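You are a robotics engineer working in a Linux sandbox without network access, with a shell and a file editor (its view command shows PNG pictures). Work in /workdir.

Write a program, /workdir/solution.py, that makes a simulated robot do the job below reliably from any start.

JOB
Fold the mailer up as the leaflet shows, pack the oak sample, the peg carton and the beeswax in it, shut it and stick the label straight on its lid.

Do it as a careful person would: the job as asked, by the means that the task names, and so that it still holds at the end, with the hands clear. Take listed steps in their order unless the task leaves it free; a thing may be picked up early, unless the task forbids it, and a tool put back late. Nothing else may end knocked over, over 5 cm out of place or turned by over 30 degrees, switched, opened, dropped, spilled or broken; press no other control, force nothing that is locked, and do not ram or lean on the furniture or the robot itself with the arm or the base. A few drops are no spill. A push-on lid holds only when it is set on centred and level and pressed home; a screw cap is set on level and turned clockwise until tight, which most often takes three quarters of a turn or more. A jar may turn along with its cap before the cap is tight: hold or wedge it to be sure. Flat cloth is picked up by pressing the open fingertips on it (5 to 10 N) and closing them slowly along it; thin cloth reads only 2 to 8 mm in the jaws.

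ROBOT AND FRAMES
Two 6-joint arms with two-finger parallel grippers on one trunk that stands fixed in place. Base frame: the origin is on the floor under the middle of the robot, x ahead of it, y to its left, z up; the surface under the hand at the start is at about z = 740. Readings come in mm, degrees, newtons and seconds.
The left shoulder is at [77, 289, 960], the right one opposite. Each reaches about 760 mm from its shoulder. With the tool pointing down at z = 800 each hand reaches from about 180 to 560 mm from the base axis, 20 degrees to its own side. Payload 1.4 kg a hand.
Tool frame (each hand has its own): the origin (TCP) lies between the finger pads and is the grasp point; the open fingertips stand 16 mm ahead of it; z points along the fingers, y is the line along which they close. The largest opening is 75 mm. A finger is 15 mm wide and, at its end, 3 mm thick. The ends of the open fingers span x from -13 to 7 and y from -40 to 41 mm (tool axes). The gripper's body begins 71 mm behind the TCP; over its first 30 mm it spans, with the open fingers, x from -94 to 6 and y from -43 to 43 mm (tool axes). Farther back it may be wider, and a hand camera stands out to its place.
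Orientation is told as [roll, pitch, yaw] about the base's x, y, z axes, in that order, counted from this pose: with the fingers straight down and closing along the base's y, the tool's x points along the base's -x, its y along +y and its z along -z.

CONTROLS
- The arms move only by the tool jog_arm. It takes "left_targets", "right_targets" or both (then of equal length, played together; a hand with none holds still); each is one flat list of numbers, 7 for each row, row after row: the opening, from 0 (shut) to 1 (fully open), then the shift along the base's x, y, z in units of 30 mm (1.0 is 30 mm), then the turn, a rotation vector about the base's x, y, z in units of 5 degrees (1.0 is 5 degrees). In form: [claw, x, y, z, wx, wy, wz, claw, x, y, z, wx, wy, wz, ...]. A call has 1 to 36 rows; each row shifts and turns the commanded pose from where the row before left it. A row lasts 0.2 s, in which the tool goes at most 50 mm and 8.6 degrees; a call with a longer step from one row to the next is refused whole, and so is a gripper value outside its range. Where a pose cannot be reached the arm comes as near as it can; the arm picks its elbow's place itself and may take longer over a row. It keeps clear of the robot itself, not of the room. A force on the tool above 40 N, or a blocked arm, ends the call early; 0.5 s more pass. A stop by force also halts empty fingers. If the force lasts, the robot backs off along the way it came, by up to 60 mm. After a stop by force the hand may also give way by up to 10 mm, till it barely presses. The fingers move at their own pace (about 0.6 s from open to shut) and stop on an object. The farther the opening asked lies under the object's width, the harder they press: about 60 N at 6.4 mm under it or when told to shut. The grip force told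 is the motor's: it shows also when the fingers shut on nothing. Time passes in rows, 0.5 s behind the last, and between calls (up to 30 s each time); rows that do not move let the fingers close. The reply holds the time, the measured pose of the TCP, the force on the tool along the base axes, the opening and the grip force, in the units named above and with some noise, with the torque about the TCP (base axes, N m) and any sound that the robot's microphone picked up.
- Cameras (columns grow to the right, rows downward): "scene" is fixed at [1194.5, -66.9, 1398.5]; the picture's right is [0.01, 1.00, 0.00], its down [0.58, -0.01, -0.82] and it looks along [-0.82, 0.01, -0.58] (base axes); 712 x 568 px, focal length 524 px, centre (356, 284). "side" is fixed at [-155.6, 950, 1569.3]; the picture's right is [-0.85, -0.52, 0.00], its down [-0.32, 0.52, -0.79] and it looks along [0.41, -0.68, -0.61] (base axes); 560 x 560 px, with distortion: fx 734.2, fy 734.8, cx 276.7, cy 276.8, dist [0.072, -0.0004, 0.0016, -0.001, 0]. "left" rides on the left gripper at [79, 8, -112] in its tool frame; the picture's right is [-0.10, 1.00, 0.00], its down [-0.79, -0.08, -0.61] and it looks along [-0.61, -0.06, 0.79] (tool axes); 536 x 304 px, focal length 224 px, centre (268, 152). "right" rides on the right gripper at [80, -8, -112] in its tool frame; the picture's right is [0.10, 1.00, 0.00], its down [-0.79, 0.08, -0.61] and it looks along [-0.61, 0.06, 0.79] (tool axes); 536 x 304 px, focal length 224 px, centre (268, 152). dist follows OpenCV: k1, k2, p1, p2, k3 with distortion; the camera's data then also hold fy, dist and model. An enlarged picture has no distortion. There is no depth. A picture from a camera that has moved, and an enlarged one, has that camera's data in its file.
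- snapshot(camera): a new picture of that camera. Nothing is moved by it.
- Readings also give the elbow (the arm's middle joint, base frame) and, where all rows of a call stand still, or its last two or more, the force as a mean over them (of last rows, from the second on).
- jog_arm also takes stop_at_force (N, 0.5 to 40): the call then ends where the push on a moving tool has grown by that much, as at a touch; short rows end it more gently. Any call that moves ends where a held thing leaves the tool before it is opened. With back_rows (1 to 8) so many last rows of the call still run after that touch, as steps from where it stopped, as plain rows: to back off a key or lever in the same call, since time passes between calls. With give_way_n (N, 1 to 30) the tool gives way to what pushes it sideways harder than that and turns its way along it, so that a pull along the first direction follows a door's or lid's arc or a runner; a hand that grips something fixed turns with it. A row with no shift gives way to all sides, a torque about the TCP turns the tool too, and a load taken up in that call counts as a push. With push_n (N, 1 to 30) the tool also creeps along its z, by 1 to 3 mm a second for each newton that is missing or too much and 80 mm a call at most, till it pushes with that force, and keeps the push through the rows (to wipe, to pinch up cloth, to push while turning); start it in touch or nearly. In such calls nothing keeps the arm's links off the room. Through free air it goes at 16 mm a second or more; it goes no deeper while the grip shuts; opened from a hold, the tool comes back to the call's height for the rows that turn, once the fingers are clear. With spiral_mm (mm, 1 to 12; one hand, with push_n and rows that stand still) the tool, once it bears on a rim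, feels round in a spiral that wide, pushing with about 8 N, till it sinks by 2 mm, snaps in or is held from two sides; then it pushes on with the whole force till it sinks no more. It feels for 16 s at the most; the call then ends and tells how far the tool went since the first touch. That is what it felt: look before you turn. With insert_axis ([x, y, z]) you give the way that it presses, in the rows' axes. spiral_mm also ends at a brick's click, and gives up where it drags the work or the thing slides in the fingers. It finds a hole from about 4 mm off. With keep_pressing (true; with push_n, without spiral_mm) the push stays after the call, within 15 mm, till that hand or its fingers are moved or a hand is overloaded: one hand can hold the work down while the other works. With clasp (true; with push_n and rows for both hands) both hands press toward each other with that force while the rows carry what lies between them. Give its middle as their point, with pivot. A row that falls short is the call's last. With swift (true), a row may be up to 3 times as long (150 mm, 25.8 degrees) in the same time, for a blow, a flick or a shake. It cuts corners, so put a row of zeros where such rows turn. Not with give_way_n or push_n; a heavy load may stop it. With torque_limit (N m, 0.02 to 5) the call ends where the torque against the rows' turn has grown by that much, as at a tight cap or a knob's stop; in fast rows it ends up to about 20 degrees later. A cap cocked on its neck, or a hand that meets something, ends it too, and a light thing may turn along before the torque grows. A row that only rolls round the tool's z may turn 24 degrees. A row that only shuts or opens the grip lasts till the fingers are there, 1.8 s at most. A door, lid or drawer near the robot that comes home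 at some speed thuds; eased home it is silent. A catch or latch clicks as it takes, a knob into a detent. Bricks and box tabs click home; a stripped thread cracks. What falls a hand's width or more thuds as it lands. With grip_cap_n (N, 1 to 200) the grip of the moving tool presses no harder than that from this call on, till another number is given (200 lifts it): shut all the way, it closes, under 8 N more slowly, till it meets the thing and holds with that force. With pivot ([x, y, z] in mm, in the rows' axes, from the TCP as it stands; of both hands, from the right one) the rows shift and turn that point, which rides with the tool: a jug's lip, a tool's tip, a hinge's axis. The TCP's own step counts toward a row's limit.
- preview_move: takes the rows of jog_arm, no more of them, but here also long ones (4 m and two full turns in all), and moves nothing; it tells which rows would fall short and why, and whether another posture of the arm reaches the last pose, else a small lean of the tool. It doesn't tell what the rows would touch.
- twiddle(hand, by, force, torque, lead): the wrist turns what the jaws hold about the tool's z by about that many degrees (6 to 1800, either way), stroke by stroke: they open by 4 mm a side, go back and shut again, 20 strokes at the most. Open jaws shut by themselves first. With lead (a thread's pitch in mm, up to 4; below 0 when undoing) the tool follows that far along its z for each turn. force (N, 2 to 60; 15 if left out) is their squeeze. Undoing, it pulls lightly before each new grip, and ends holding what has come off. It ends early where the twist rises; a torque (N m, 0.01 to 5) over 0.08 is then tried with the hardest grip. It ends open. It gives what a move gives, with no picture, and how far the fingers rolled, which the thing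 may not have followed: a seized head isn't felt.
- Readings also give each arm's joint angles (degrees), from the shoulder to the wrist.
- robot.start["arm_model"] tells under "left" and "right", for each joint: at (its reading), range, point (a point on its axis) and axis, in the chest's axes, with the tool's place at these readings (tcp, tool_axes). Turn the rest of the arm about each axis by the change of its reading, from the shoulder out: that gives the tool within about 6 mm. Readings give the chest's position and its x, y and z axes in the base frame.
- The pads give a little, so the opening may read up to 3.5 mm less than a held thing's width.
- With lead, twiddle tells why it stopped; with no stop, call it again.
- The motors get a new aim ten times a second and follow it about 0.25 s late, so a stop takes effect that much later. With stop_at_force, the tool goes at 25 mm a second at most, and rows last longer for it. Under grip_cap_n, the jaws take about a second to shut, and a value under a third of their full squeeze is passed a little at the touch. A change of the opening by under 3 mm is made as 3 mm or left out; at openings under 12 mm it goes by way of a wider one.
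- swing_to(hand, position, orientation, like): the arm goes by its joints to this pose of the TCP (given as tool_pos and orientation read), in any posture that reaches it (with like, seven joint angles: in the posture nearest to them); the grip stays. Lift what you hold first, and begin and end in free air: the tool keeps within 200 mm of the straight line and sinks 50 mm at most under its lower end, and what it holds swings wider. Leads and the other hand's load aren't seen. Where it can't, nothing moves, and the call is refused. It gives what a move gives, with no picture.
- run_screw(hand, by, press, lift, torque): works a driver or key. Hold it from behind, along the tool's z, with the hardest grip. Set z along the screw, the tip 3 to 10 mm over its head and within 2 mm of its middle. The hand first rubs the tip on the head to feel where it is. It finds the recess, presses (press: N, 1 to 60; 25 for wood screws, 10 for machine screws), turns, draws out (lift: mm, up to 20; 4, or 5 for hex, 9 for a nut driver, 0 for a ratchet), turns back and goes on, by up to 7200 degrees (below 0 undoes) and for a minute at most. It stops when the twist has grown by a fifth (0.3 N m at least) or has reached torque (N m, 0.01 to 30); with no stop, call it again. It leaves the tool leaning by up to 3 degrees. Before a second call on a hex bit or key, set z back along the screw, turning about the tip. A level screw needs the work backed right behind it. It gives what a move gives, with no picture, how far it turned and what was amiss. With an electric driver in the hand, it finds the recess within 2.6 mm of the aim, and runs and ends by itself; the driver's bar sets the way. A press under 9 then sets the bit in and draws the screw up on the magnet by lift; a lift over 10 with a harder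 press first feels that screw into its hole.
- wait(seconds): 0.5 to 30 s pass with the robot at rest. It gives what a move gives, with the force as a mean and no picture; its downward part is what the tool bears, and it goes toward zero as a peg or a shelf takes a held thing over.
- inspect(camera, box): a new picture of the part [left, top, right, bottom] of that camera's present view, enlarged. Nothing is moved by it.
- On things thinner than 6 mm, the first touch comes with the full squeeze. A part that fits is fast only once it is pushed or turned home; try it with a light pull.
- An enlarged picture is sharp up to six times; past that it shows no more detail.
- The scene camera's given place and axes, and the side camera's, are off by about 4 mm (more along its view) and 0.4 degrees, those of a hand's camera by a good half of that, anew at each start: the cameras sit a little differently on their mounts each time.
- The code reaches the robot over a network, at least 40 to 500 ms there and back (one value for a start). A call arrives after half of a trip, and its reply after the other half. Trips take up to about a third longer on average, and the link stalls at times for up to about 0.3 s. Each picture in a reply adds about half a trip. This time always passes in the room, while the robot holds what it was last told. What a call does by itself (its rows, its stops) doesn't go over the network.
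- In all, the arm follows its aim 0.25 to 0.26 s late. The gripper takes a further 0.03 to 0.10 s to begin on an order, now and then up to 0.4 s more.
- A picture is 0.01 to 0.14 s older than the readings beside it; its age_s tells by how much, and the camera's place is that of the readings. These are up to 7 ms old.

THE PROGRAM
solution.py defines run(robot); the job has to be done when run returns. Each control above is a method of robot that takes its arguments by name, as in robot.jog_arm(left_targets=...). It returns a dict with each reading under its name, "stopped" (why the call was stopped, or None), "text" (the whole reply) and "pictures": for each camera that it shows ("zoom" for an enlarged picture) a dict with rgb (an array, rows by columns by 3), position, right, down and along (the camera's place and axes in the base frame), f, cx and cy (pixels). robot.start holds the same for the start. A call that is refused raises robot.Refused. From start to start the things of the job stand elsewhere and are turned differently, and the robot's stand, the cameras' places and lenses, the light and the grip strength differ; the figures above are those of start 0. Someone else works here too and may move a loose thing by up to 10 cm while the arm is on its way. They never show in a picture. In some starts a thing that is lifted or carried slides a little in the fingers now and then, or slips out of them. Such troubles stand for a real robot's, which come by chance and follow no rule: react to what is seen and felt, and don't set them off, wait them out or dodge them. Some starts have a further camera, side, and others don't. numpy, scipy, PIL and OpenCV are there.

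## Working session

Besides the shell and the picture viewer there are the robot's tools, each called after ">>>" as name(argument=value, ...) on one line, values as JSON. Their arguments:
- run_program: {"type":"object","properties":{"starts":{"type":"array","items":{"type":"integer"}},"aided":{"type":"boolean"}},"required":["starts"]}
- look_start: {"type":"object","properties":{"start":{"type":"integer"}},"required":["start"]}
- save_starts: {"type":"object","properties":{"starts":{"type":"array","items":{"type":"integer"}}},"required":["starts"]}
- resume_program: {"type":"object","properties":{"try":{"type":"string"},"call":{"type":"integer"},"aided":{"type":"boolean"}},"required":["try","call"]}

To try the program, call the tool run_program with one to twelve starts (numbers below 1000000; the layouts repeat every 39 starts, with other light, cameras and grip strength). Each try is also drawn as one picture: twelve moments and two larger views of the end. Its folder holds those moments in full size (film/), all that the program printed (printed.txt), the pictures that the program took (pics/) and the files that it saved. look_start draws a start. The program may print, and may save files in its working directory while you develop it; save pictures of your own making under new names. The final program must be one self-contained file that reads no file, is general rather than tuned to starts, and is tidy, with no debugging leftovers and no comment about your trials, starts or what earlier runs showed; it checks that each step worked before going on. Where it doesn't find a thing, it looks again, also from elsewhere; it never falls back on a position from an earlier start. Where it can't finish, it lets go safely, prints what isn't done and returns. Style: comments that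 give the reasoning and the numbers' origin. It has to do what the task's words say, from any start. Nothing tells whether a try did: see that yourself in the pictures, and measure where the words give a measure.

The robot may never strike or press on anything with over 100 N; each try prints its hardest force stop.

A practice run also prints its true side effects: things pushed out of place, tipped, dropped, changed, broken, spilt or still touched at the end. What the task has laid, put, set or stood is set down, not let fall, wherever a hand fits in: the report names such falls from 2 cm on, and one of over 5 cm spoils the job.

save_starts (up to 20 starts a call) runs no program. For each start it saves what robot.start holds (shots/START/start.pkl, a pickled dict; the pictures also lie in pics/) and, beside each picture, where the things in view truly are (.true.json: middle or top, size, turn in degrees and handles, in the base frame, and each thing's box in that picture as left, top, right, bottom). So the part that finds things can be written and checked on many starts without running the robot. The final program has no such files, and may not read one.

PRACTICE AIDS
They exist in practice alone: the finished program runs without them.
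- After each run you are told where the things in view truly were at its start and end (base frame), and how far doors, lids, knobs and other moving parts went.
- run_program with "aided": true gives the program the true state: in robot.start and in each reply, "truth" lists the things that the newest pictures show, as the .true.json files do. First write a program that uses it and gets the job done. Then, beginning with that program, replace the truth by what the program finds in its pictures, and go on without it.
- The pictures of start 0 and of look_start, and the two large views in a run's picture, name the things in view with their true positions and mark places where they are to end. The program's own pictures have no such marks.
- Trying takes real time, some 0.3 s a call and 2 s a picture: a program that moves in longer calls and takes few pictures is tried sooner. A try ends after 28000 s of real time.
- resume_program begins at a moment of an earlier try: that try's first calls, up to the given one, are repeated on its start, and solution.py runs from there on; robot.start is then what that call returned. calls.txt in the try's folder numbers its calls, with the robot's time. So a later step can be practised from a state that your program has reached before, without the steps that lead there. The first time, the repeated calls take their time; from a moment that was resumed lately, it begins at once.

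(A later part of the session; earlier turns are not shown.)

```bash
cd /workdir; cat src/g_fold.py src/h_shut.py
```

```text
# ---------------------------------------------------------------- folding

TOWARD = {"back": 1, "front": -1}


# A point on the cut edge of each panel that has to come up off the table.
EDGES = {"back ear": (144, 88), "front ear": (144, -88), "outer": (235.3, 0)}


class Folder(Pusher):
    def pad(self, hand, crease, angle, overlap, along=0.0, across=0.0):
        """The outer finger's pad on the cut edge of an ear or side flap; from 35 degrees on it slips down behind it."""
        frame = self.panel(hand, "right " + crease, {"right " + crease: angle})
        lean = np.interp(angle, (10, 60), (18 if crease == "outer" else 8, 27))
        overlap = np.interp(angle, (35, 70), (overlap, 10))
        return hooked(frame, EDGES[crease], -X, -90, (lean, 0), (0, -16, 16.3), overlap, along, across, 32)

    def take_edge(self, hand, ear):
        """Brings the pad to bear on the edge, as low as the table lets it. Returns how far it reaches under the edge."""
        rest = self.angle(f"{hand} {ear}")
        overlap = np.clip(apply(self.panel(hand, "right " + ear), (*EDGES[ear], 0))[2], 0, 10)
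        on = self.pad(hand, ear, rest, overlap)
        clear, down = on.moved(shift(overlap / 2 - 0.5)).but(40), -3 * Z * (overlap < 10)
        self.move(hand, clear.moved(shift(z=5)), speed=80, within=1)
        self.press(hand, clear.but(force=down), speed=30, rest=1)
        self.press(hand, on.but(force=down / 3 - 3.5 * X), speed=30, rest=1); self.show("edge", hand)
        return rest, overlap

    def fold_ear(self, hand, ear):
        """Folds an ear flat on its wall, from where it springs back upright. The pad's friction lifts a flat edge only
        till it pops over, at some 20 degrees; but the crease then keeps it a few mm up, and the pad gets a better hold."""
        name = f"{hand} {ear}"
        self.hold(OTHER[hand], *(((70, 37), 0, (30, -2)) if ear == "back ear" else ((76, -39), 0, (33, 2))))
        over = self.pad(hand, ear, 0, 0).but(40).moved(shift(4, 0, 25))
        self.move(hand, over.moved(shift(z=85)))
        for _ in range(10):
            self.move(hand, over)
            self.survey({name: (0, 30)}, 1)
            rest, overlap = self.take_edge(hand, ear)
            top = 174 if overlap > 2.8 else 24
            path = [self.pad(hand, ear, a, overlap, np.interp(a, (30, 75), (3.5, 0)), 1.2) for a in steps(rest, top, 10)[1:]]
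            self.press(hand, *path[:2], speed=50)
            self.press(hand, *path[2:], *[self.pad(hand, ear, top, 10, 0, 4)] * (top > 90), speed=70, rest=1); self.show("top", hand)
            if top < 90:
                self.move(hand, path[-1].but(40, NOTHING).moved(shift(14, 0, 5)))
                continue
            back = [self.pad(hand, ear, a, 10) for a in steps(top, 82, 25)]
            self.press(hand, *back, back[-1].moved(shift(15)), speed=170)
            self.move(hand, over.moved(shift(25, 0, 60)))
            self.world.expect(name, 93, 4)
            self.survey({name: (0, 100)})
            if self.angle(name) > 80:
                self.park(hand)
                return self.let_go(OTHER[hand])
        raise Hindered(f"the {name} did not come up")

    def crease_flap(self, hand):
        """A side flap is too stiff for the pad's friction. The other hand lifts the blank by the ear next to it, so
        that the pad gets well under the flap's edge, and sets it down again."""
        other, ear = OTHER[hand], self.angle(f"{hand} front ear")

        def holding(angle, height=0.0, force=0.0):
            jaws = aim(apply(hinge("left front ear", angle), (-133, -100, CARD / 2)), -90, (angle - 90, 0), 0, -force * Z, (0, 0, 10))
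            # The blank tips about its far corner, the line from the wing to the tuck flap, 377 mm from the ear.
            return jaws.moved(spin(unit((-71, 84, 0)), np.degrees(height / 377), (141, 214, 0)))

        self.stand_by(hand)
        self.pinch(other, holding(104).moved(shift(0.8 * (ear - 104))), 200)
        self.press(other, holding(112), holding(112, 40, -1), speed=80, rest=1); self.show("lifted", other)
        on = self.pad(hand, "outer", 17, 13).moved(shift(5))
        self.move(hand, on.but(44).moved(shift(6, 0, 50)), on.but(44).moved(shift(6)), within=2)
        self.press(hand, on.but(force=-3 * X), speed=40, rest=1); self.show("edge", hand)
        self.play({other: self.placed(other, [holding(112), holding(112, 0, 8)]),
                   hand: self.placed(hand, [self.pad(hand, "outer", 22, 13, 3, 1.2)])}, 50, 1); self.show("down", hand, other)
        self.press(hand, *[self.pad(hand, "outer", a, 13, np.interp(a, (30, 75), (3, 0)), 1.2) for a in steps(22, 60, 10)[1:]], speed=70, rest=1)
        self.show("top", hand, other)
        back = [self.pad(hand, "outer", a, 13) for a in steps(60, 20)]
        self.press(hand, *back, back[-1].but(44).moved(shift(8)), speed=120)
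        self.stand_by(hand)
        self.press(other, holding(102, 0, 4), speed=100)
        self.unpinch(other)
        self.park(hand)
        self.world.expect(f"{hand} outer", 24, 4)
        self.survey({f"{hand} outer": (0, 40), f"{hand} front ear": (80, 105)}, 8)

    def pinching(self, wall, angle, lean, width=0.0, press=0.0, turn=0.0):
        """The jaws round the corner of an ear; they push toward the wall's crease (`press`) and round it (`turn`)."""
        s = TOWARD[wall]
        point = apply(hinge(wall, angle), (88.5, s * 106, 44.5))
        radius = unit((point - (0, s * 59, CARD / 2)) * (0, 1, 1))
        return aim(point, -90, (0, lean), width, turn * np.cross(s * X, radius) - press * radius, (0, 0, 10))

    def pinch(self, hand, around, grip):
        around = around.but(34, NOTHING)
        self.move(hand, around.moved(shift(0, -20, 70)), around, within=2)
        self.press(hand, around.but(0), rest=9, grip_cap_n=grip); self.show("pinched", hand)

    def unpinch(self, hand):
        loose = self.own(hand).but(force=NOTHING)
        self.press(hand, loose, speed=100)
        self.press(hand, loose.but(30), rest=2, grip_cap_n=200)
        tip = apply(loose.tool, (0, 0, 16))
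        away = max(np.degrees(np.arcsin(-loose.tool[1, 2])), 0)
        self.move(hand, loose.but(30).moved(shift(0, -30, 40) @ spin(X, away, tip)))
        self.park(hand)

    def raise_front(self, hand):
        """Sets the front wall upright by its ear. The lid leaves no room to turn the hand with it, so the ear turns
        between jaws that barely press."""
        rest = self.angle("front")

        def pinching(angle):
            turn = np.interp(angle, (rest - 10, 10 + 1.8 * rest), (0, 5.5))
            return self.pinching("front", angle, np.interp(angle, (rest, 91), (-24, -12)), 0, 0, turn)

        self.pinch(hand, pinching(rest), 4)
        self.press(hand, *[pinching(a) for a in steps(rest, 95, 10)], speed=60); self.show("front", hand)
        self.press(hand, pinching(95).moved(shift(z=-6)).but(force=-12 * Z), rest=1); self.show("up", hand)

    def stroke(self, hand, wall, last, lean):
        """Turns a wall on to `last` degrees by a firm grip on its ear, taken with the given lean, and keeps hold of it.
        The hand turns with the wall and presses down beside the crease, so that the blank needs no other hold."""
        first, s = self.angle(wall), TOWARD[wall]

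        def turned(angle, force, torque=300.0):
            tool = self.pinching(wall, first, lean).moved(hinge(wall, angle - first)).tool
            return Aim(tool, 0, -force * Z, apply(inverse(tool), (88.5, s * (59 - torque / force), 0)))

        self.pinch(hand, self.pinching(wall, first, lean), 200)
        if self.arms[OTHER[hand]].aim.width == 0:
            self.press(hand, turned(first, 4, 150), speed=60)
            self.unpinch(OTHER[hand])
        self.press(hand, *[turned(a, np.interp(a, (30, 90), (4, 10))) for a in steps(first, last, 8)[1:]], speed=50, rest=1)
        self.show(f"{wall} {last}", hand)
        self.world.expect(wall, last - 1, 2)
        self.survey({wall: (last - 15, last + 5)}, 8)

    def crease_front(self):
        self.stroke("right", "front", 33, -5)
        self.stroke("left", "front", 70, -16)
        self.stroke("right", "front", 94, -20)
        self.unpinch("right")
        self.world.expect("front", 45, 4)
        self.survey({"front": (20, 70)}, 6)

    def bend_lid_back(self, hand):
        def pushing(angle, force):
            frame = self.panel(hand, "lid", {"lid": angle})
            return touch(apply(frame, (68, 215, CARD)), -frame[:3, 2], -34, (16, -26), 0, -force * frame[:3, 2])

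        near = pushing(0, 0).moved(shift(y=-20))
        self.move(hand, near.moved(shift(60, -30, 20)), near)
        self.press(hand, *[pushing(a, 2) for a in steps(0, -66)], speed=80, rest=1); self.show("bent", hand, OTHER[hand])
        self.press(hand, *[pushing(a, 0) for a in steps(-66, -15)], near, near.moved(shift(60, -30, 0)), speed=170)
        self.park(hand)
        self.survey({"lid": (-50, 5), "back": (50, 70)}, 6)

    def astride(self, tilt, force=0.0, height=66.7):
        """The open fingers on the top edges of both ears, or with a tilt on the back one alone."""
        level = aim((88.5, 0, height), 0, (20, 0), 65, at=(-0.7, 0, 16.3))
        tilted = level.moved(spin(-X, tilt, (0, 35, height)))
        return Aim(tilted.tool, 65, -force * Z, (-0.7, -35 if tilt else -3, 16.3))

    def close_walls(self, hand):
        other = OTHER[hand]
        down = self.astride(9)
        self.move(other, down.moved(shift(20, -10, 50)), down.moved(shift(z=8)), within=1.5)
        self.press(other, down, self.astride(9, 16), speed=40, rest=1); self.show("landed", other)
        self.unpinch(hand); self.show("alone", other)
        self.survey({"back": (60, 95), "lid": (-60, 0)}, 4)
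        self.raise_front(hand)
        self.press(other, self.astride(0, 22), speed=30, rest=1); self.show("both", other)
        self.unpinch(hand); self.show("alone", other)
        self.survey({"back": (60, 95), "front": (40, 95), "lid": (-60, 0)}, 4)

    def rolled(self, hand, outer, top, inner):
        return self.panel(hand, "right inner", {"right outer": outer, "right top": top, "right inner": inner})

    def roll_side(self, hand):
        def pushing(outer, top, inner, force):
            frame = self.rolled(hand, outer, top, inner)
            lean = blend(top + inner, (0, 66, 90, 180), (24, 20, 20, 0), (-6, -18, -18, -8))
            point = apply(frame, (np.interp(inner, (0, 90), (221, 211)), -19, 0))
            width = OPEN if top < 90 else (np.interp(inner, (60, 90), (101, 96)) - point[0]) / cos(lean[0])
            return touch(point, frame[:3, 2], -90, lean, width, force * frame[:3, 2], 1)

        def lifting(outer, force):
            width = np.interp(outer, (45, 90), (10, OPEN))
            return hooked(self.rolled(hand, outer, 0, 0), (235.3, -12), -X, -90, (24, -6), (0, width / 2 + 4.5, 16.3), 14,
                          force * np.interp(outer, (40, 75), (1.5, 0)), force, width)

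        rest = self.angle(hand + " outer")
        near = lifting(rest, 0).moved(shift(8))
        self.move(hand, near.moved(shift(10, 0, 40)), near, within=2)
        self.press(hand, *[lifting(a, np.interp(a, (rest, 85), (0.5, 1.3))) for a in steps(rest, 90)], speed=70); self.show("upright", hand)
        self.press(hand, *[pushing(90, a, 0, 2.5) for a in steps(15, 90)], speed=70); self.show("level", hand)
        self.press(hand, *[pushing(90, 90, a, 3) for a in steps(0, 45, 10)[1:]], speed=50); self.show("45", hand)
        self.press(hand, *[pushing(90, 90, a, np.interp(a, (45, 80), (3, 0))) for a in steps(45, 72, 10)[1:]], speed=50); self.show("72", hand)
        # The tabs scrape on the floor. Rolling the squeezing hand outward draws the inner wall up by the 2 mm they need.
        for lean, grip in ((0, 18), (13, 25), (13, 200), (0, 200), (18, 200), (0, 200)):
            self.press(hand, aim((88.5, -19, 29), -90, (lean, -8), 0, -3 * Z), rest=4, grip_cap_n=grip); self.show(f"pinched {lean}", hand)
            if self.arms[hand].width < 11:
                break
        else:
            raise Hindered(f"the {hand} inner wall did not go down")
        shut = aim((89.7, -19, 29), -90, (0, -8), 32)
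        self.press(hand, shut, rest=3, grip_cap_n=200); self.show("opened", hand)
        self.move(hand, shut.moved(shift(0, -15, 70)))
        for crease in ("outer", "top", "inner"):
            self.world.expect(f"{hand} {crease}", 90, 0.5)
        self.survey((), 3)
        down = aim((87, 0, 72), -90, (0, -8), 0)
        self.move(hand, down.moved(shift(z=25)), down.moved(shift(z=7)), within=1.5)
        self.press(hand, down.but(force=-13 * Z), speed=30, rest=2); self.show("home", hand)
        self.let_go(hand)

    def hold_side(self, hand):
        on = self.astride(0, 0, 73)
        self.move(hand, on.moved(shift(z=35)), on.moved(shift(z=7)), within=2)
        self.press(hand, on, self.astride(0, 20, 73), speed=60); self.show("holds", hand)


# ---------------------------------------------------------------- shutting

WING_CREASE, LID_CREASE, TUCK_CREASE = 81.7, 128.0, 243.0
BESIDE = aim((215, 0, 200), 0, (40, -14), OPEN)


def in_plane(frame, point, slant, width, at=(0, 0, 10)):
    """The jaws round a panel, coming from its right side and by `slant` degrees from its far end."""
    return aim(NOTHING, 0, (90 - slant, 0), width, at=at).moved(frame @ shift(*point) @ spin(X, -90))


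class Shutter(Folder):
    def steady(self, hand):
        """Presses the box on the table by the front end of a side wall, leaning out of the lid's way."""
        on = aim((93, -18, 73), -127, (23, -25))
        self.move(hand, on.moved(shift(15, 0, 45)), on.moved(shift(z=7)), within=1.5)
        self.press(hand, on, on.but(force=(-3, 0, -20)), speed=50); self.show("steady", hand)

    def look_at_lid(self, hand, ranges):
        self.move(hand, BESIDE)
        self.survey(ranges, 3, (hand, "scene"))

    def raise_lid(self, hand, last):
        def pulling(angle, force):
            frame = self.panel(hand, "tuck", {"lid": angle})
            return aim(apply(frame, (10, 305, 0)), -105, (14, -39), 0, force * frame[:3, 2], (7, 0, -2))

        rest = self.angle("lid")
        near = pulling(rest, 0).moved(shift(y=10, z=6))
        self.move(hand, near.moved(shift(120)), near)
        self.press(hand, *[pulling(a, 1.2) for a in steps(rest, last, 10)], speed=70, rest=1); self.show("raised", hand)
        self.press(hand, *[pulling(a, 0) for a in steps(last, -12)], pulling(-12, 0).moved(shift(120)), speed=120)
        self.world.expect("lid", 2, 5)
        self.look_at_lid(hand, {"lid": (-35, 30)})

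    def fold_wing(self, hand):
        name = hand + " wing"

        def pinching(angle, lid, width=0):
            frame = self.panel(hand, "right wing", {"lid": lid, "right wing": angle})
            return in_plane(frame, (WING_CREASE + 42, LID_CREASE + 68, CARD / 2), 42, width)

        def drawn_back(jaws, by):
            return jaws.moved(shift(*-by * jaws.tool[:3, 2]))

        lid = self.angle("lid")
        around = pinching(self.angle(name), lid, 40)
        self.move(hand, drawn_back(around, 60), around, within=2)
        self.press(hand, around.but(0), rest=5, grip_cap_n=200); self.show("pinched", hand)
        low = min(lid, 0)
        self.press(hand, *[pinching(a, low) for a in steps(0, 105, 10)], speed=80, rest=1); self.show("twisted", hand)
        self.press(hand, *[pinching(a, low) for a in steps(105, 53, 10)], speed=120)
        self.press(hand, pinching(53, low, 36), rest=2)
        self.move(hand, drawn_back(pinching(53, low, 36), 55), drawn_back(pinching(15, low, 36), 75))
        self.world.expect(name, 53, 5)
        self.look_at_lid(hand, {"lid": (-35, 30), name: (0, 80)})

        def squeezing(angle, force):
            # The front fingertip goes round the crease at 42 mm; the rear finger backs the lid.
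            front, rear = CARD / 2 + 42 * sin(angle) - CARD / 2 * cos(angle), np.interp(angle, (90, 130), (-6, 0))
            frame = self.panel(hand, "lid", {"lid": np.interp(angle, (60, 90), (lid, min(lid, 0)))})
            jaws = in_plane(frame, (WING_CREASE + 42 * cos(angle) + 5, LID_CREASE + 68, CARD / 2 + (front + rear) / 2), 30,
                            front - rear + 3 * (angle < 175) - 4 * (angle >= 175), (0, 0, 16))
            return jaws.but(force=(-force * sin(angle), 0, -force / 2))

        lid, rest = self.angle("lid"), self.angle(name)
        near = squeezing(max(rest, 50), 0).moved(shift(12))
        self.move(hand, drawn_back(near, 60), near, within=2)
        self.press(hand, *[squeezing(a, np.interp(a, (50, 110), (0.5, 3))) for a in steps(max(rest, 50), 120, 10)], speed=50); self.show("120", hand)
        self.press(hand, *[squeezing(a, 3) for a in steps(120, 170, 10)[1:]], speed=40); self.show("170", hand)
        self.press(hand, squeezing(180, 0).but(0), rest=4); self.show("flat", hand)
        self.press(hand, *[squeezing(a, 0) for a in steps(160, 75, 15)], speed=70); self.show("let", hand)
        self.move(hand, drawn_back(squeezing(75, 0), 60))
        self.world.expect(name, 93, 5)
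        self.look_at_lid(hand, {"lid": (-35, 30), name: (30, 110)})

    def crease_tuck(self, hand):
        def pinching(lid, tuck, width=0):
            frame = self.panel(hand, "tuck", {"lid": lid, "tuck": tuck})
            return in_plane(frame, (38, TUCK_CREASE + 44, CARD / 2), 68, width)

        def drawn_back(jaws, by):
            return jaws.moved(shift(*-by * jaws.tool[:3, 2]))

        # Up there the wrist must lean toward the robot by 15 degrees; the closing jaws bend the flap by what is lacking.
        lacking = max(15 - self.angle("lid"), 0)
        lid, first = self.angle("lid") - 0.38 * lacking, 1.38 * lacking
        around = pinching(lid, first, 44)
        self.move(hand, drawn_back(around, 40).moved(shift(70)), drawn_back(around, 40), around, within=2)
        self.press(hand, around.but(0), rest=5, grip_cap_n=200); self.show("pinched", hand)
        self.press(hand, *[pinching(np.interp(a, (first, 116), (lid, -44)), a) for a in steps(first, 116, 8)], speed=70, rest=1); self.show("creased", hand)
        self.press(hand, *[pinching(np.interp(a, (58, 116), (-15, -44)), a) for a in steps(116, 58, 10)], speed=100); self.show("back", hand)
        self.press(hand, pinching(-15, 58, 36), rest=2)
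        self.move(hand, drawn_back(pinching(-15, 58, 36), 45), drawn_back(pinching(-15, 58, 36), 45).moved(shift(90)))
        self.world.expect("lid", -15, 5)
        self.world.expect("tuck", 58, 5)
        self.look_at_lid(hand, {"lid": (-40, 20), "tuck": (20, 80)})

    def shut(self, hand):
        lid, rest = self.angle("lid"), self.angle("tuck")

        def force(lid, tuck):
            """What the front fingertip must put on the flap to turn both creases (some 170 and 190 N mm)."""
            across = np.clip(3.5 * (tuck - rest), 0, 190) / 38
            along = (170 - across * (115 * cos(tuck) + 38)) / (115 * sin(tuck))
            return self.panel(hand, "tuck", {"lid": lid, "tuck": tuck})[:3, :3] @ (0, along, across)

        def pushing(lid, tuck, lean, width):
            frame = self.panel(hand, "tuck", {"lid": lid, "tuck": tuck})
            return against("tuck", frame, (20, TUCK_CREASE + 38), 0, (22, -lean), width, 1).but(force=force(lid, tuck))

        def astride(lid, tuck):
            """The fingertips on both sides of the ridge: their distance sets the flap's angle."""
            frames = [self.panel(hand, name, {"lid": lid, "tuck": tuck}) for name in ("tuck", "lid")]
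            front, rear = apply(frames[0], (25, TUCK_CREASE + 38, 1)), apply(frames[1], (25, TUCK_CREASE - 30, 1))
            span = rear - front
            return aim((front + rear) / 2, 0, (22, -np.degrees(np.arctan2(span[2], span[1]))), np.linalg.norm(span),
                       0.7 * force(lid, tuck) + 0.6 * frames[1][:3, 2], (7, 0, 16.3))

        def pressing(lid, lean, force, width=OPEN):
            frame = self.panel(hand, "lid", {"lid": lid})
            return aim(apply(frame, (25, TUCK_CREASE - 30, 1)), 0, (22, -lean), width, force * frame[:3, 2], (7, -width / 2, 16.3))

        near = pushing(lid, rest - 14, 22, OPEN).but(force=NOTHING)
        self.move(hand, near.moved(shift(100, 0, 45)), near.moved(shift(z=35)), near, within=2)
        self.press(hand, *[pushing(a, *blend(a, (lid, 20, 42), (rest + 5, 80, 97), (22, 18, 12), (75, 75, 50))) for a in steps(lid, 42, 6)], speed=50)
        self.show("lid 42", hand)
        self.press(hand, *[astride(np.interp(a, (100, 117), (45, 50)), a) for a in steps(100, 117, 4)], speed=40, rest=1); self.show("folded", hand)
        self.press(hand, *[astride(a, 117) for a in steps(50, 66, 4)], speed=40, rest=1); self.show("in", hand)
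        self.press(hand, pressing(66, 45, 3, 40), pressing(67, 25, 3, 60), pressing(68, 6, 3), speed=60, rest=1); self.show("opened", hand)
        self.press(hand, *[pressing(a, 6, np.interp(a, (66, 90), (3, 7))) for a in steps(70, 91, 6)], speed=40, rest=1); self.show("down", hand)
        self.press(hand, pressing(91, 6, 14), speed=40, rest=1); self.show("home", hand)
        self.press(hand, pressing(90, 6, 0), pressing(90, 6, 0).moved(shift(z=30)), speed=60, rest=1); self.show("off", hand)
        self.world.expect("lid", 88, 2)
        self.world.expect("tuck", 90, 2)
        self.look_at_lid(hand, {"lid": (40, 92)})


Packer = Shutter
```

```bash
cd /workdir; cat plan.py body.py t28.py t29.py dv.py fake.py tools.py
```

```text
"""Offline design aid: margins (joints, arm-arm, crossbar, card, table) of hand poses, and an optimiser over them."""
from body import *
S0=start(25); CH={h:Chain(S0,h) for h in HANDS}
SETS=[np.load(f'/workdir/tmp/spheres{k}.npy') for k in(1,2)]; SETS=[np.vstack([s,s[s[:,0]==1]+(1,0,0,0,0)]) for s in SETS]
LN=['palm','finger','finger','w5','w4','fore']
def dot(a,b): return (a*b).sum(-1)
def nrm(a): return a/np.linalg.norm(a,axis=-1,keepdims=True)
def ik(hand,T,W):
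    """joint angles, link frames"""
    s=1 if hand=='left' else -1; base=np.array([60.1,300*s,960.1]); zt=T[:,:3,2]; c5=T[:,:3,:3]@np.array([-44,0,-166.3])+T[:,:3,3]
    e=nrm((c5-base)*(1,1,0)); n=np.cross(Z,e); d=nrm(zt-dot(zt,n)[:,None]*n); p3=c5-74*d
    r=dot(p3-base,e)-20; z=p3[:,2]-base[2]; D=np.hypot(r,z); c=(D*D-264**2-252.2**2)/(2*264*252.2)
    el=np.degrees(np.arccos(np.clip(c,-1,1))); q2=np.degrees(np.arctan2(r,z)-np.arctan2(252.2*sin(el),264+252.2*cos(el))); q3=el+13.76-np.maximum(c-1,0)*600
    q4=(np.degrees(np.arctan2(dot(d,e),d[:,2]))-q2-el-13.76+180)%360-180; q5=np.degrees(np.arccos(-s*dot(zt,n))); a4=-s*np.cross(n,d)
    x0=np.cross(n,d); q6=np.degrees(np.arctan2(dot(np.cross(x0,T[:,:3,0]),zt),dot(x0,T[:,:3,0])))*-s
    q=np.c_[-s*np.degrees(np.arctan2(e[:,1],e[:,0])),q2,q3,q4,q5,q6]
    elbow=base+e*(20+264*sin(q2))[:,None]+Z*(264*cos(q2))[:,None]; f=nrm(p3-elbow); c5=T[:,:3,:3]@np.array([-44,0,-164])+T[:,:3,3]
    L=np.tile(np.eye(4),(len(T),6,1,1)); L[:,:3]=T[:,None]; L[:,2,:,1]*=-1; L[:,1:3,:3,3]+=L[:,1:3,:3,1]*W[:,None,None]/2
    for k,cols in((3,(a4,np.cross(zt,a4),zt,c5)),(4,(a4,n,np.cross(a4,n),c5)),(5,(f,n,np.cross(f,n),p3))): L[:,k,:3]=np.stack(cols,-1)
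    return q,L
def on(L,s): T=L[:,s[:,0].astype(int)]; return np.einsum('nkij,kj->nki',T[...,:3,:3],s[:,1:4])+T[...,:3,3]
def thin(P,step): return P[np.unique(np.round(P/step),axis=0,return_index=True)[1]]
def cloud(hand):
    s=1 if hand=='left' else -1; F=np.vstack([thin(FINGER[FINGER[:,2]>-12],6),thin(FINGER[FINGER[:,2]<=-12],11)])
    rows=[(0,*p,0) for p in np.vstack([thin(PALM,18),thin(CAMS[hand],14)])]+[(k,*p,0) for k in(1,2) for p in F]
    rows+=[(4,s*-x,0,0,33) for x in(-70,-35,0,35,70)]+[(4,0,0,s*z,33) for z in(35,74)]+[(5,-x,0,10,40) for x in range(0,250,40)]
    return np.array(rows,float)
CLOUD={h:cloud(h) for h in HANDS}
SDF=np.array([cv2.distanceTransform((OWNER!=k+1).astype(np.uint8),cv2.DIST_L2,5) for k in range(len(PANELS))],np.float32); PN=list(PANELS)
def card(P,frames):
    B=np.linalg.inv(np.array(list(frames.values()))); p=P@B[:,:3,:3].transpose(0,2,1)+B[:,None,:3,3]; ij=np.clip(p[...,:2]+320.5,0,639)
    side=SDF[np.arange(len(B))[:,None],ij[...,1].astype(int),ij[...,0].astype(int)]+np.abs(p[...,:2]+320.5-ij).sum(-1)
    d=np.hypot(side,p[...,2]-1.5)-1.5; return d.min(0),d.argmin(0)
def margins(states,box=(385,0,-90),free=14,boxes=(),B=None):
    """states: (dict hand->Aim in the mailer frame, angles). Returns name -> (score, value, info); 1 is enough."""
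    B=shift(box[0],box[1],TABLE)@spin(Z,box[2]) if B is None else B; out={}; Ls={}
    def note(k,need,v,info):
        sc=v/need; i=np.unravel_index(sc.argmin(),sc.shape); out[k]=(sc[i],v[i],f'#{i[0]} {info(*i)}')
    fr=[panel_frames(B,a) for _,a in states]
    for h in states[0][0]:
        T=B@np.array([s[h].tool for s,_ in states]); q,L=ik(h,T,np.array([s[h].width for s,_ in states],float)); Ls[h]=L; lim=CH[h].limits.copy(); lim[2,0]=22
        note(h[0]+' joint',8,np.minimum(q-lim[:,0],lim[:,1]-q),lambda i,j:f'j{j+1}={q[i,j]:.0f}')
        s=np.vstack(SETS); p=on(L,s)
        note(h[0]+' bar',28,np.linalg.norm(np.maximum(np.maximum((-60,-430,800)-p,p-(150,430,865)),0),axis=2)-s[:,4],lambda i,j:LN[int(s[j,0])])
        C=CLOUD[h]; P=on(L,C); up=np.where(C[:,0]<3,16.3-C[:,3],220); k=up>free; P,up,C=P[:,k],up[k],C[k]; need=np.minimum(up*.13,14)
        ds,pn=map(np.array,zip(*[card(P[i],fr[i]) for i in range(len(P))]))
        note(h[0]+' card',need,ds-C[:,4],lambda i,j:f'{LN[int(C[j,0])]}{C[j,1:4].round()} {PN[pn[i,j]]}')
        note(h[0]+' table',need*1.5,P[...,2]-TABLE-C[:,4],lambda i,j:f'{LN[int(C[j,0])]}{C[j,1:4].round()}')
        for n,(lo,hi) in enumerate(boxes):
            note(h[0]+f' thing{n}',need,np.linalg.norm(np.maximum(np.maximum(lo-P,P-hi),0),axis=2)-C[:,4],lambda i,j:f'{LN[int(C[j,0])]}{C[j,1:4].round()}')
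    if len(Ls)==2:
        G=[]
        for s in SETS:
            a,b=on(Ls['left'],s)-B[:3,3],on(Ls['right'],s)-B[:3,3]
            G.append((np.sqrt(np.maximum(dot(a,a)[:,:,None]+dot(b,b)[:,None]-2*a@b.transpose(0,2,1),0))-s[:,4][:,None]-s[:,4]).reshape(len(a),-1))
        n=len(s); note('gap',35,(G[0].min(1)+G[1].min(1))/2,lambda i:f'{LN[int(s[G[1][i].argmin()//n,0])]}-{LN[int(s[G[1][i].argmin()%n,0])]}')
    return out
def report(m,below=1.3): return '; '.join(f'{k} {v:.0f} ({sc:.1f}) {i}' for k,(sc,v,i) in sorted(m.items(),key=lambda x:x[1][0]) if sc<below) or 'clear'
def opt(fn,seed=0,n=900,boxes=((385,0,-90),),kw={},**P):
    """P: name=(low, liked, high)."""
    rng=np.random.default_rng(seed); lo,x0,hi=np.array(list(P.values()),float).T; span=np.maximum(hi-lo,1e-9)
    def cost(x):
        st=fn(**dict(zip(P,x))); return sum(sum(max(0,1.25-v[0])**2 for v in margins(st,b,**kw).values()) for b in boxes)/len(boxes)+.15*(((x-x0)/span)**2).sum()
    pop=[x0]+[lo+span*rng.random(len(lo)) for _ in range(n//6)]; c=[cost(x) for x in pop]; k=np.argsort(c)[:12]; pop=np.array(pop)[k]; c=np.array(c)[k]
    for it in range(n*5//6):
        i=it%12; a,b=rng.choice(12,2,replace=False); x=np.clip(pop[i]+.6*(pop[c.argmin()]-pop[i])+.6*(pop[a]-pop[b])+span*rng.normal(0,.02,len(lo)),lo,hi); v=cost(x)
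        if v<c[i]: pop[i],c[i]=x,v
    x=dict(zip(P,pop[c.argmin()].round())); print(f'cost {c.min():.2f}',' '.join(f'{k}={v:.0f}' for k,v in x.items()))
    for b in boxes: print('  ',b,report(margins(fn(**x),b,**kw)))
    return x
if __name__=='__main__':
    import caps
    for h in HANDS:
        q=CH[h].at+(5,20,-10,-20,25,40); T=CH[h].forward(q)[0]; q2,L=ik(h,T[None],np.array([40.])); print(q,q2,np.abs(L[0]-caps.links(CH[h],q,40)).max((1,2)),len(CLOUD[h]))
        print(on(L,CLOUD[h])[0,-14:-7].round(),CH[h].forward(q)[1][3],arm_points(CH[h],q,40,h)['wrist'].mean(0))
def commanded(h,a,B):
    """the pose that is commanded to press with the aim's force (mailer frame)"""
    a=a.moved(B); q=ik(h,a.tool[None],np.zeros(1))[0][0]; w=np.r_[a.force,np.cross(a.tool[:3,:3]@a.at,a.force)*np.radians(1)]
    load=GIVE*(w@CH[h].jacobian(q))/np.radians(1)/1000
    return Aim(inverse(B)@CH[h].forward(q+load)[0]@inverse(CH[h].forward(q)[0])@a.tool,a.width)
"""Point-cloud model of an arm for offline clearance checks."""
from dv import *
from scipy.spatial import ConvexHull, cKDTree
def surf(V,step=7):
    V=np.array(V,float); H=ConvexHull(V); out=[]
    for a,b,c in V[H.simplices]:
        n=int(max(np.linalg.norm(b-a),np.linalg.norm(c-a),np.linalg.norm(b-c))/step)+1
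        out+=[a+(b-a)*i/n+(c-a)*j/n for i in range(n+1) for j in range(n+1-i)]
    out=np.array(out); _,k=np.unique(np.round(out/step*1.3),axis=0,return_index=True); return np.vstack([out[k],V[H.vertices]])
def box(x,y,z): return [(a,b,c) for a in x for b in y for c in z]
def cyl(a,b,r):
    a,b=np.array(a,float),np.array(b,float); d=unit(b-a); e=unit(np.cross(d,[.3,.5,.81])); f=np.cross(d,e)
    return [p+r*(cos(t)*e+sin(t)*f) for p in(a,b) for t in range(0,360,30)]
FINGER=np.vstack([surf(box((-8.5,7),(0,4),(16.3,))+box((-33,7),(0,),(-10,))+box((-15,7),(8,),(-10,)),3),
  surf(box((-33,7),(0,),(-10,))+box((-15,7),(8,),(-10,))+[(-56,0,-27),(-98,0,-45),(-98,0,-62),(7,0,-62),(7,28,-62),(-60,28,-62),(-98,10,-62)],5)])
PALM=np.vstack([surf(box((-94,6),(-43,43),(-62,-101))),surf(cyl((-44,0,-100),(-44,0,-135),33))])
def CAM(s): return np.vstack([surf(box((64,96),(8*s-16,8*s+16),(-98,-130))),surf(box((-15,70),(8*s-12,8*s+12),(-105,-130)))])
CAMS={'left':CAM(1),'right':CAM(-1)}
def hand_points(tool,width,hand):
    f=FINGER+width/2*Y
    return dict(finger=apply(tool,np.vstack([f,f*(1,-1,1)])),palm=apply(tool,PALM),cam=apply(tool,CAMS[hand]))
UC=surf(cyl((0,0,0),(0,0,1),1),.25)
def tube(a,b,r):
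    d=b-a; L=np.linalg.norm(d); e=unit(np.cross(d,[.3,.5,.81])); f=np.cross(d/L,e); t=np.linspace(0,1,int(L/12)+2)[:,None,None]; an=np.arange(0,360,20.)[None,:,None]
    side=(a+d*t+r*(cos(an)*e+sin(an)*f)).reshape(-1,3); caps=[(p+k*r*(cos(an)*e+sin(an)*f)).reshape(-1,3) for p in(a,b) for k in(.3,.65)]
    return np.vstack([side]+caps)
def arm_points(ch,q,width,hand):
    T,p,a=ch.forward(q); out=hand_points(T,width,hand); c5=apply(T,(-44,0,-164))
    out['wrist']=np.vstack([tube(c5-a[4]*32,c5+a[4]*98,31),tube(p[3]-a[3]*38,p[3]+a[3]*38,32),tube(p[3],c5,30)])
    out['fore']=tube(p[3],p[2]+(np.cross(a[2],p[3]-p[2]))*-0.1,32)
    return out
def gap(A,B):
    best=(1e9,None,None)
    for k,b in B.items():
        t=cKDTree(b)
        for j,a in A.items():
            dd=t.query(a,distance_upper_bound=120)[0].min()
            if dd<best[0]: best=(dd,j,k)
    return best
def bar(A):
    return min((np.linalg.norm(np.maximum(np.maximum((-60,-430,800)-p,p-(150,430,865)),0),axis=1).min(),k) for k,p in A.items())
if __name__=='__main__':
    ims=[]
    for i,c in((7,'scene'),(32,'side'),(26,'scene'),(4,'side')):
        s=start(i); v=View(s['pictures'][c]); pts=[]
        for h in HANDS:
            ch=Chain(s,h); pts+=list(arm_points(ch,ch.at,75,h).values()) if h=='left' or c=='scene' else []
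        p=v.project(np.vstack(pts)); lo=np.maximum(p.min(0)-20,0).astype(int); hi=(p.max(0)+20).astype(int); k=760/max(hi-lo)
        im=cv2.resize((v.rgb[lo[1]:hi[1],lo[0]:hi[0]]*1.5).clip(0,255).astype(np.uint8),None,fx=k,fy=k,interpolation=cv2.INTER_CUBIC)
        for P in pts:
            cv2.polylines(im,[cv2.convexHull(((v.project(P)-lo+.5)*k).astype(np.int32))],True,(255,255,0),1)
        ims.append(im)
    sheet(ims,2)
from dv import *
class R:
    def __init__(s,i): s.start=start(i)
CELL=6.
def from_above(view,image,z,xs,ys,scale=1):
    P=np.stack(np.broadcast_arrays(xs[:,None],ys[None],z),-1); p=view.project(P); p[view.depth(P)<30]=-9
    return pick(image,p)
def seek_blank(views):
    xs,ys=np.arange(-150,950,CELL),np.arange(-650,650,CELL); votes=0
    for v in views:
        r,_,b=np.moveaxis(from_above(v,v.rgb,TABLE+CARD,xs,ys),2,0); free=from_above(v,v.hidden,TABLE,xs,ys)==0
        votes=votes+((b>1.45*r+3)*1.-(r>1.2*b+3))*free
    votes=np.tanh(votes).astype(np.float32); g=np.arange(-57,58)*CELL; best=[]
    for yaw in range(-180,180,4):
        inside=(owner_at(np.stack(np.broadcast_arrays(g[:,None],g[None]),-1)@spin(Z,yaw)[:2,:2])>0).astype(np.float32)
        T=2*inside-cv2.dilate(inside,np.ones((9,9)))
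        _,top,_,(j,i)=cv2.minMaxLoc(cv2.matchTemplate(votes,T,cv2.TM_CCORR)); best.append((top/np.abs(T).sum(),xs[i+57],ys[j+57],yaw))
    return max(best)
if __name__=='__main__':
  for i in range(39):
    t0=time.time(); r=Rig(R(i)); w=r.world; V={k:r.view(k,p) for k,p in r.robot.start['pictures'].items()}; m=truth(i)['mailer']; T=np.array([*m['centre'][:2],m['yaw']])
    s,*lie=seek_blank(V.values()); w.reset(w.at['mailer'],lie,(25,25,8)); e0=lie-T
    out=[w.fit([V[k] for k in V if k not in HANDS],(30,30,20,20,12,8,5,3,2,2))]; e1=w.x[w.at['mailer']]-T
    for h in HANDS: out.append(w.fit([V[h]],(30,30,20,20,12,8,5,3,2,2)))
    print(i,'%.2f'%s,e0,e1.round(1),(w.x[w.at['mailer']]-T).round(1),['%.2f/%d'%(a/max(b,1),b) for a,b in out],'%.1f'%(time.time()-t0))
from t28 import *
import os
def rig(i):
    r=Rig(R(i)); w=r.world; V={k:r.view(k,p) for k,p in r.robot.start['pictures'].items()}; m=truth(i)['mailer']
    w.reset(w.at['mailer'],[*m['centre'][:2],m['yaw']],(1,1,.5))
    for k in V: w.fit([V[k]],(30,30,20,20,12,8,5,3,2,2))
    for v in V.values(): w.place(v)
    return r,V
if __name__=='__main__':
  ims=[]; xs,ys=np.arange(800,150,-2.),np.arange(650,-100,-2.)
  for i,k in ((3,'left'),(11,'left'),(16,'left'),(15,'scene'),(18,'left'),(1,'scene')):
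    r,V=rig(i); v=V[k]; A=np.nan_to_num(from_above(v,v.rgb,750,xs,ys))+2; L=np.log(cv2.GaussianBlur(A,(0,0),1))
    g=lambda x:np.repeat(np.clip(x*255,0,255).astype(np.uint8)[...,None],3,2)
    ims+=[A.clip(0,255).astype(np.uint8),g((L[...,0]-L[...,1])/.5),g((L[...,1]-L[...,2])/.5)]
  sheet(ims,6)
import sys,pickle,glob,json,time
from PIL import Image
for f in sorted(glob.glob('/workdir/src/[a-x]_*.py')): exec(compile(open(f).read(),f,'exec'))
np.set_printoptions(precision=2,suppress=True,linewidth=200)
from tools import truth,start
def draw(w,v,reach=2,k=1.5):
    e,J,m,f=w.misses(v,reach)
    im=cv2.resize(v.rgb.clip(0,255).astype(np.uint8),None,fx=k,fy=k,interpolation=cv2.INTER_CUBIC)
    for p,ok,b,mm in zip(e.pixels,f,e.bare,m):
        cv2.circle(im,tuple(np.round(((p+.5)*k-.5)*8).astype(int)),10,((0,255,0) if b else (0,255,255)) if ok and abs(mm)<1.2 else (255,0,0),-1,cv2.LINE_AA,3)
    return im
def sheet(ims,cols,name='/workdir/tmp/m.png'):
    h=max(i.shape[0] for i in ims); w=max(i.shape[1] for i in ims)
    S=np.zeros((h*(-(-len(ims)//cols)),w*cols,3),np.uint8)
    for k,i in enumerate(ims): S[k//cols*h:k//cols*h+i.shape[0],k%cols*w:k%cols*w+i.shape[1]]=i
    Image.fromarray(S).save(name)
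"""Dry run: a kinematic stand-in for the robot, to catch errors and joint limits."""
import sys,os
from tools import start,truth
import plan
g={}; exec(compile(open('/workdir/solution.py').read(),'solution.py','exec'),g); globals().update(g)
class Fake:
    class Refused(Exception): pass
    def __init__(s,i):
        s.start=start(i); s.start['truth']=list(truth(i).values()); s.r=dict(s.start); s.ch={h:Chain(s.start,h) for h in HANDS}
        s.q={h:s.ch[h].at for h in HANDS}; s.t=0
        s.T={h:pose(Rotation.from_euler('xyz',s.r[h+'_orientation'],degrees=True).as_matrix()@np.diag([-1.,1,-1]),s.r[h+'_tool_pos']) for h in HANDS}
    def jog_arm(s,**k):
        txt='clock'; R={h:np.reshape(k[h+'_targets'],(-1,7)) for h in HANDS if h+'_targets' in k}; N=len(next(iter(R.values()))); assert N<=36 and all(len(r)==N for r in R.values())
        worst={}; states=[]
        def note(key,val,info): 
            if val<worst.get(key,(1e9,))[0]: worst[key]=(val,info)
        for i in range(N):
            for h,rows in R.items():
                r=rows[i]; assert 0<=r[0]<=1 and np.linalg.norm(r[1:4])*30<=50 and np.linalg.norm(r[4:])*5<=8.6
                s.T[h]=nudge(np.r_[r[1:4]*30,r[4:]*5],s.T[h][:3,3])@s.T[h]
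                s.q[h],m=s.ch[h].solve(s.T[h],s.q[h]); mg=np.abs(s.q[h][:,None]-s.ch[h].limits).min(1)-m
                if s.q[h][2]<14: mg[2]=min(mg[2],s.q[h][2]-9)
                note(h+' joint',mg.min(),f'j{mg.argmin()+1} {s.q[h].round()}'); s.r[h+'_width']=max(r[0]*75,0)
            states.append(({h:Aim(inverse(Fake.d.world.floor())@s.T[h],s.r[h+'_width']) for h in HANDS},Fake.d.world.angles()))
        for h in R:
            s.r[h+'_tool_pos']=s.T[h][:3,3]; s.r[h+'_orientation']=Rotation.from_matrix(s.T[h][:3,:3]@np.diag([-1.,1,-1])).as_euler('xyz',degrees=True)
            s.r[h+'_joint angles']=np.insert(s.q[h],2,0)
        for key,(v,info) in worst.items():
            if v<{'joint':5,'gap':25,'bar':20,'table':5}[key.split()[-1]]: txt+=f'\nLIMIT {key} {v:.0f} {info}'
        m=plan.margins(states,B=Fake.d.world.floor(),free=22); m={k:v for k,v in m.items() if 'joint' not in k and (k[0] in [h[0] for h in R] or k=='gap') and not (('card' in k or 'table' in k) and (Fake.pushing or v[0]>.6))}
        if plan.report(m,.75)!='clear': txt+='\nLIMIT '+plan.report(m,.75)
        s.t+=N*.2+.8
        if os.environ.get('P'): txt+='\nAT '+' '.join(f'{h[0]}{s.T[h][:3,3].round()}{s.q[h].round()}' for h in HANDS)
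        return dict(s.r,text=txt,clock=s.t,stopped=None)
    def wait(s,seconds): s.t+=seconds; return dict(s.r,text='clock',clock=s.t,stopped=None)
    def swing_to(s,hand,position,orientation,like=None):
        s.T[hand]=pose(Rotation.from_euler('xyz',orientation,degrees=True).as_matrix()@np.diag([-1.,1,-1]),position); return s.wait(1)
    def snapshot(s,camera): return dict(pictures={camera:s.start['pictures'][camera]})
    def inspect(s,camera,box): return dict(pictures={'zoom':s.start['pictures'][camera]})
_i,_p,_q=Dev.__init__,Rig.push,Worker.press; Fake.pushing=False
def init(s,r): Fake.d=s; _i(s,r)
def push(s,*a,**k): Fake.pushing=True; r=_p(s,*a,**k); Fake.pushing=False; return r
def press(s,*a,**k): Fake.pushing=True; r=_q(s,*a,**k); Fake.pushing=False; return r
Dev.__init__,Rig.push,Worker.press=init,push,press
World.fit=lambda s,*a,**k:(100,100)
World.search=lambda s,*a,**k:None
Arm.learn=lambda s:s.lead.fill(0)
find_mount=g['find_mount']=lambda v,h:(nominal_mount(h),1)
os.makedirs('/workdir/tmp/fake',exist_ok=True); os.chdir('/workdir/tmp/fake')
for i in sys.argv[1:]:
    open('log.txt','w').close(); t=time.time(); run(Fake(int(i))); L=open('log.txt').read().split('\n')
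    print('start',i,'cpu',round(time.time()-t,1),([''] + [l for l in L if ' t=' in l])[-1][:30])
    for k,l in enumerate(L):
        if 'LIMIT' in l: print(l[:230].replace('LIMIT ',''),'<',next((m.split(':')[0] for m in L[k:] if ' t=' in m),''))
import numpy as np, json, cv2, glob, pickle
from PIL import Image
def load(path):
    c=json.load(open(path.replace('.png','.json')))
    for k in('position','right','down','along'): c[k]=np.array(c[k],float)
    c['rgb']=np.array(Image.open(path).convert('RGB')); return c
def proj(c,P):
    d=np.asarray(P,float)-c['position']; z=d@c['along']
    return np.stack([c['cx']+c['f']*(d@c['right'])/z, c['cy']+c['f']*(d@c['down'])/z],-1)
def truth(i):
    d={}
    for f in glob.glob(f'/workdir/shots/{i}/pics/*.true.json'):
        for t in json.load(open(f))['things']: d[t['name']]=t
    return d
def start(i): return pickle.load(open(f'/workdir/shots/{i}/start.pkl','rb'))
```

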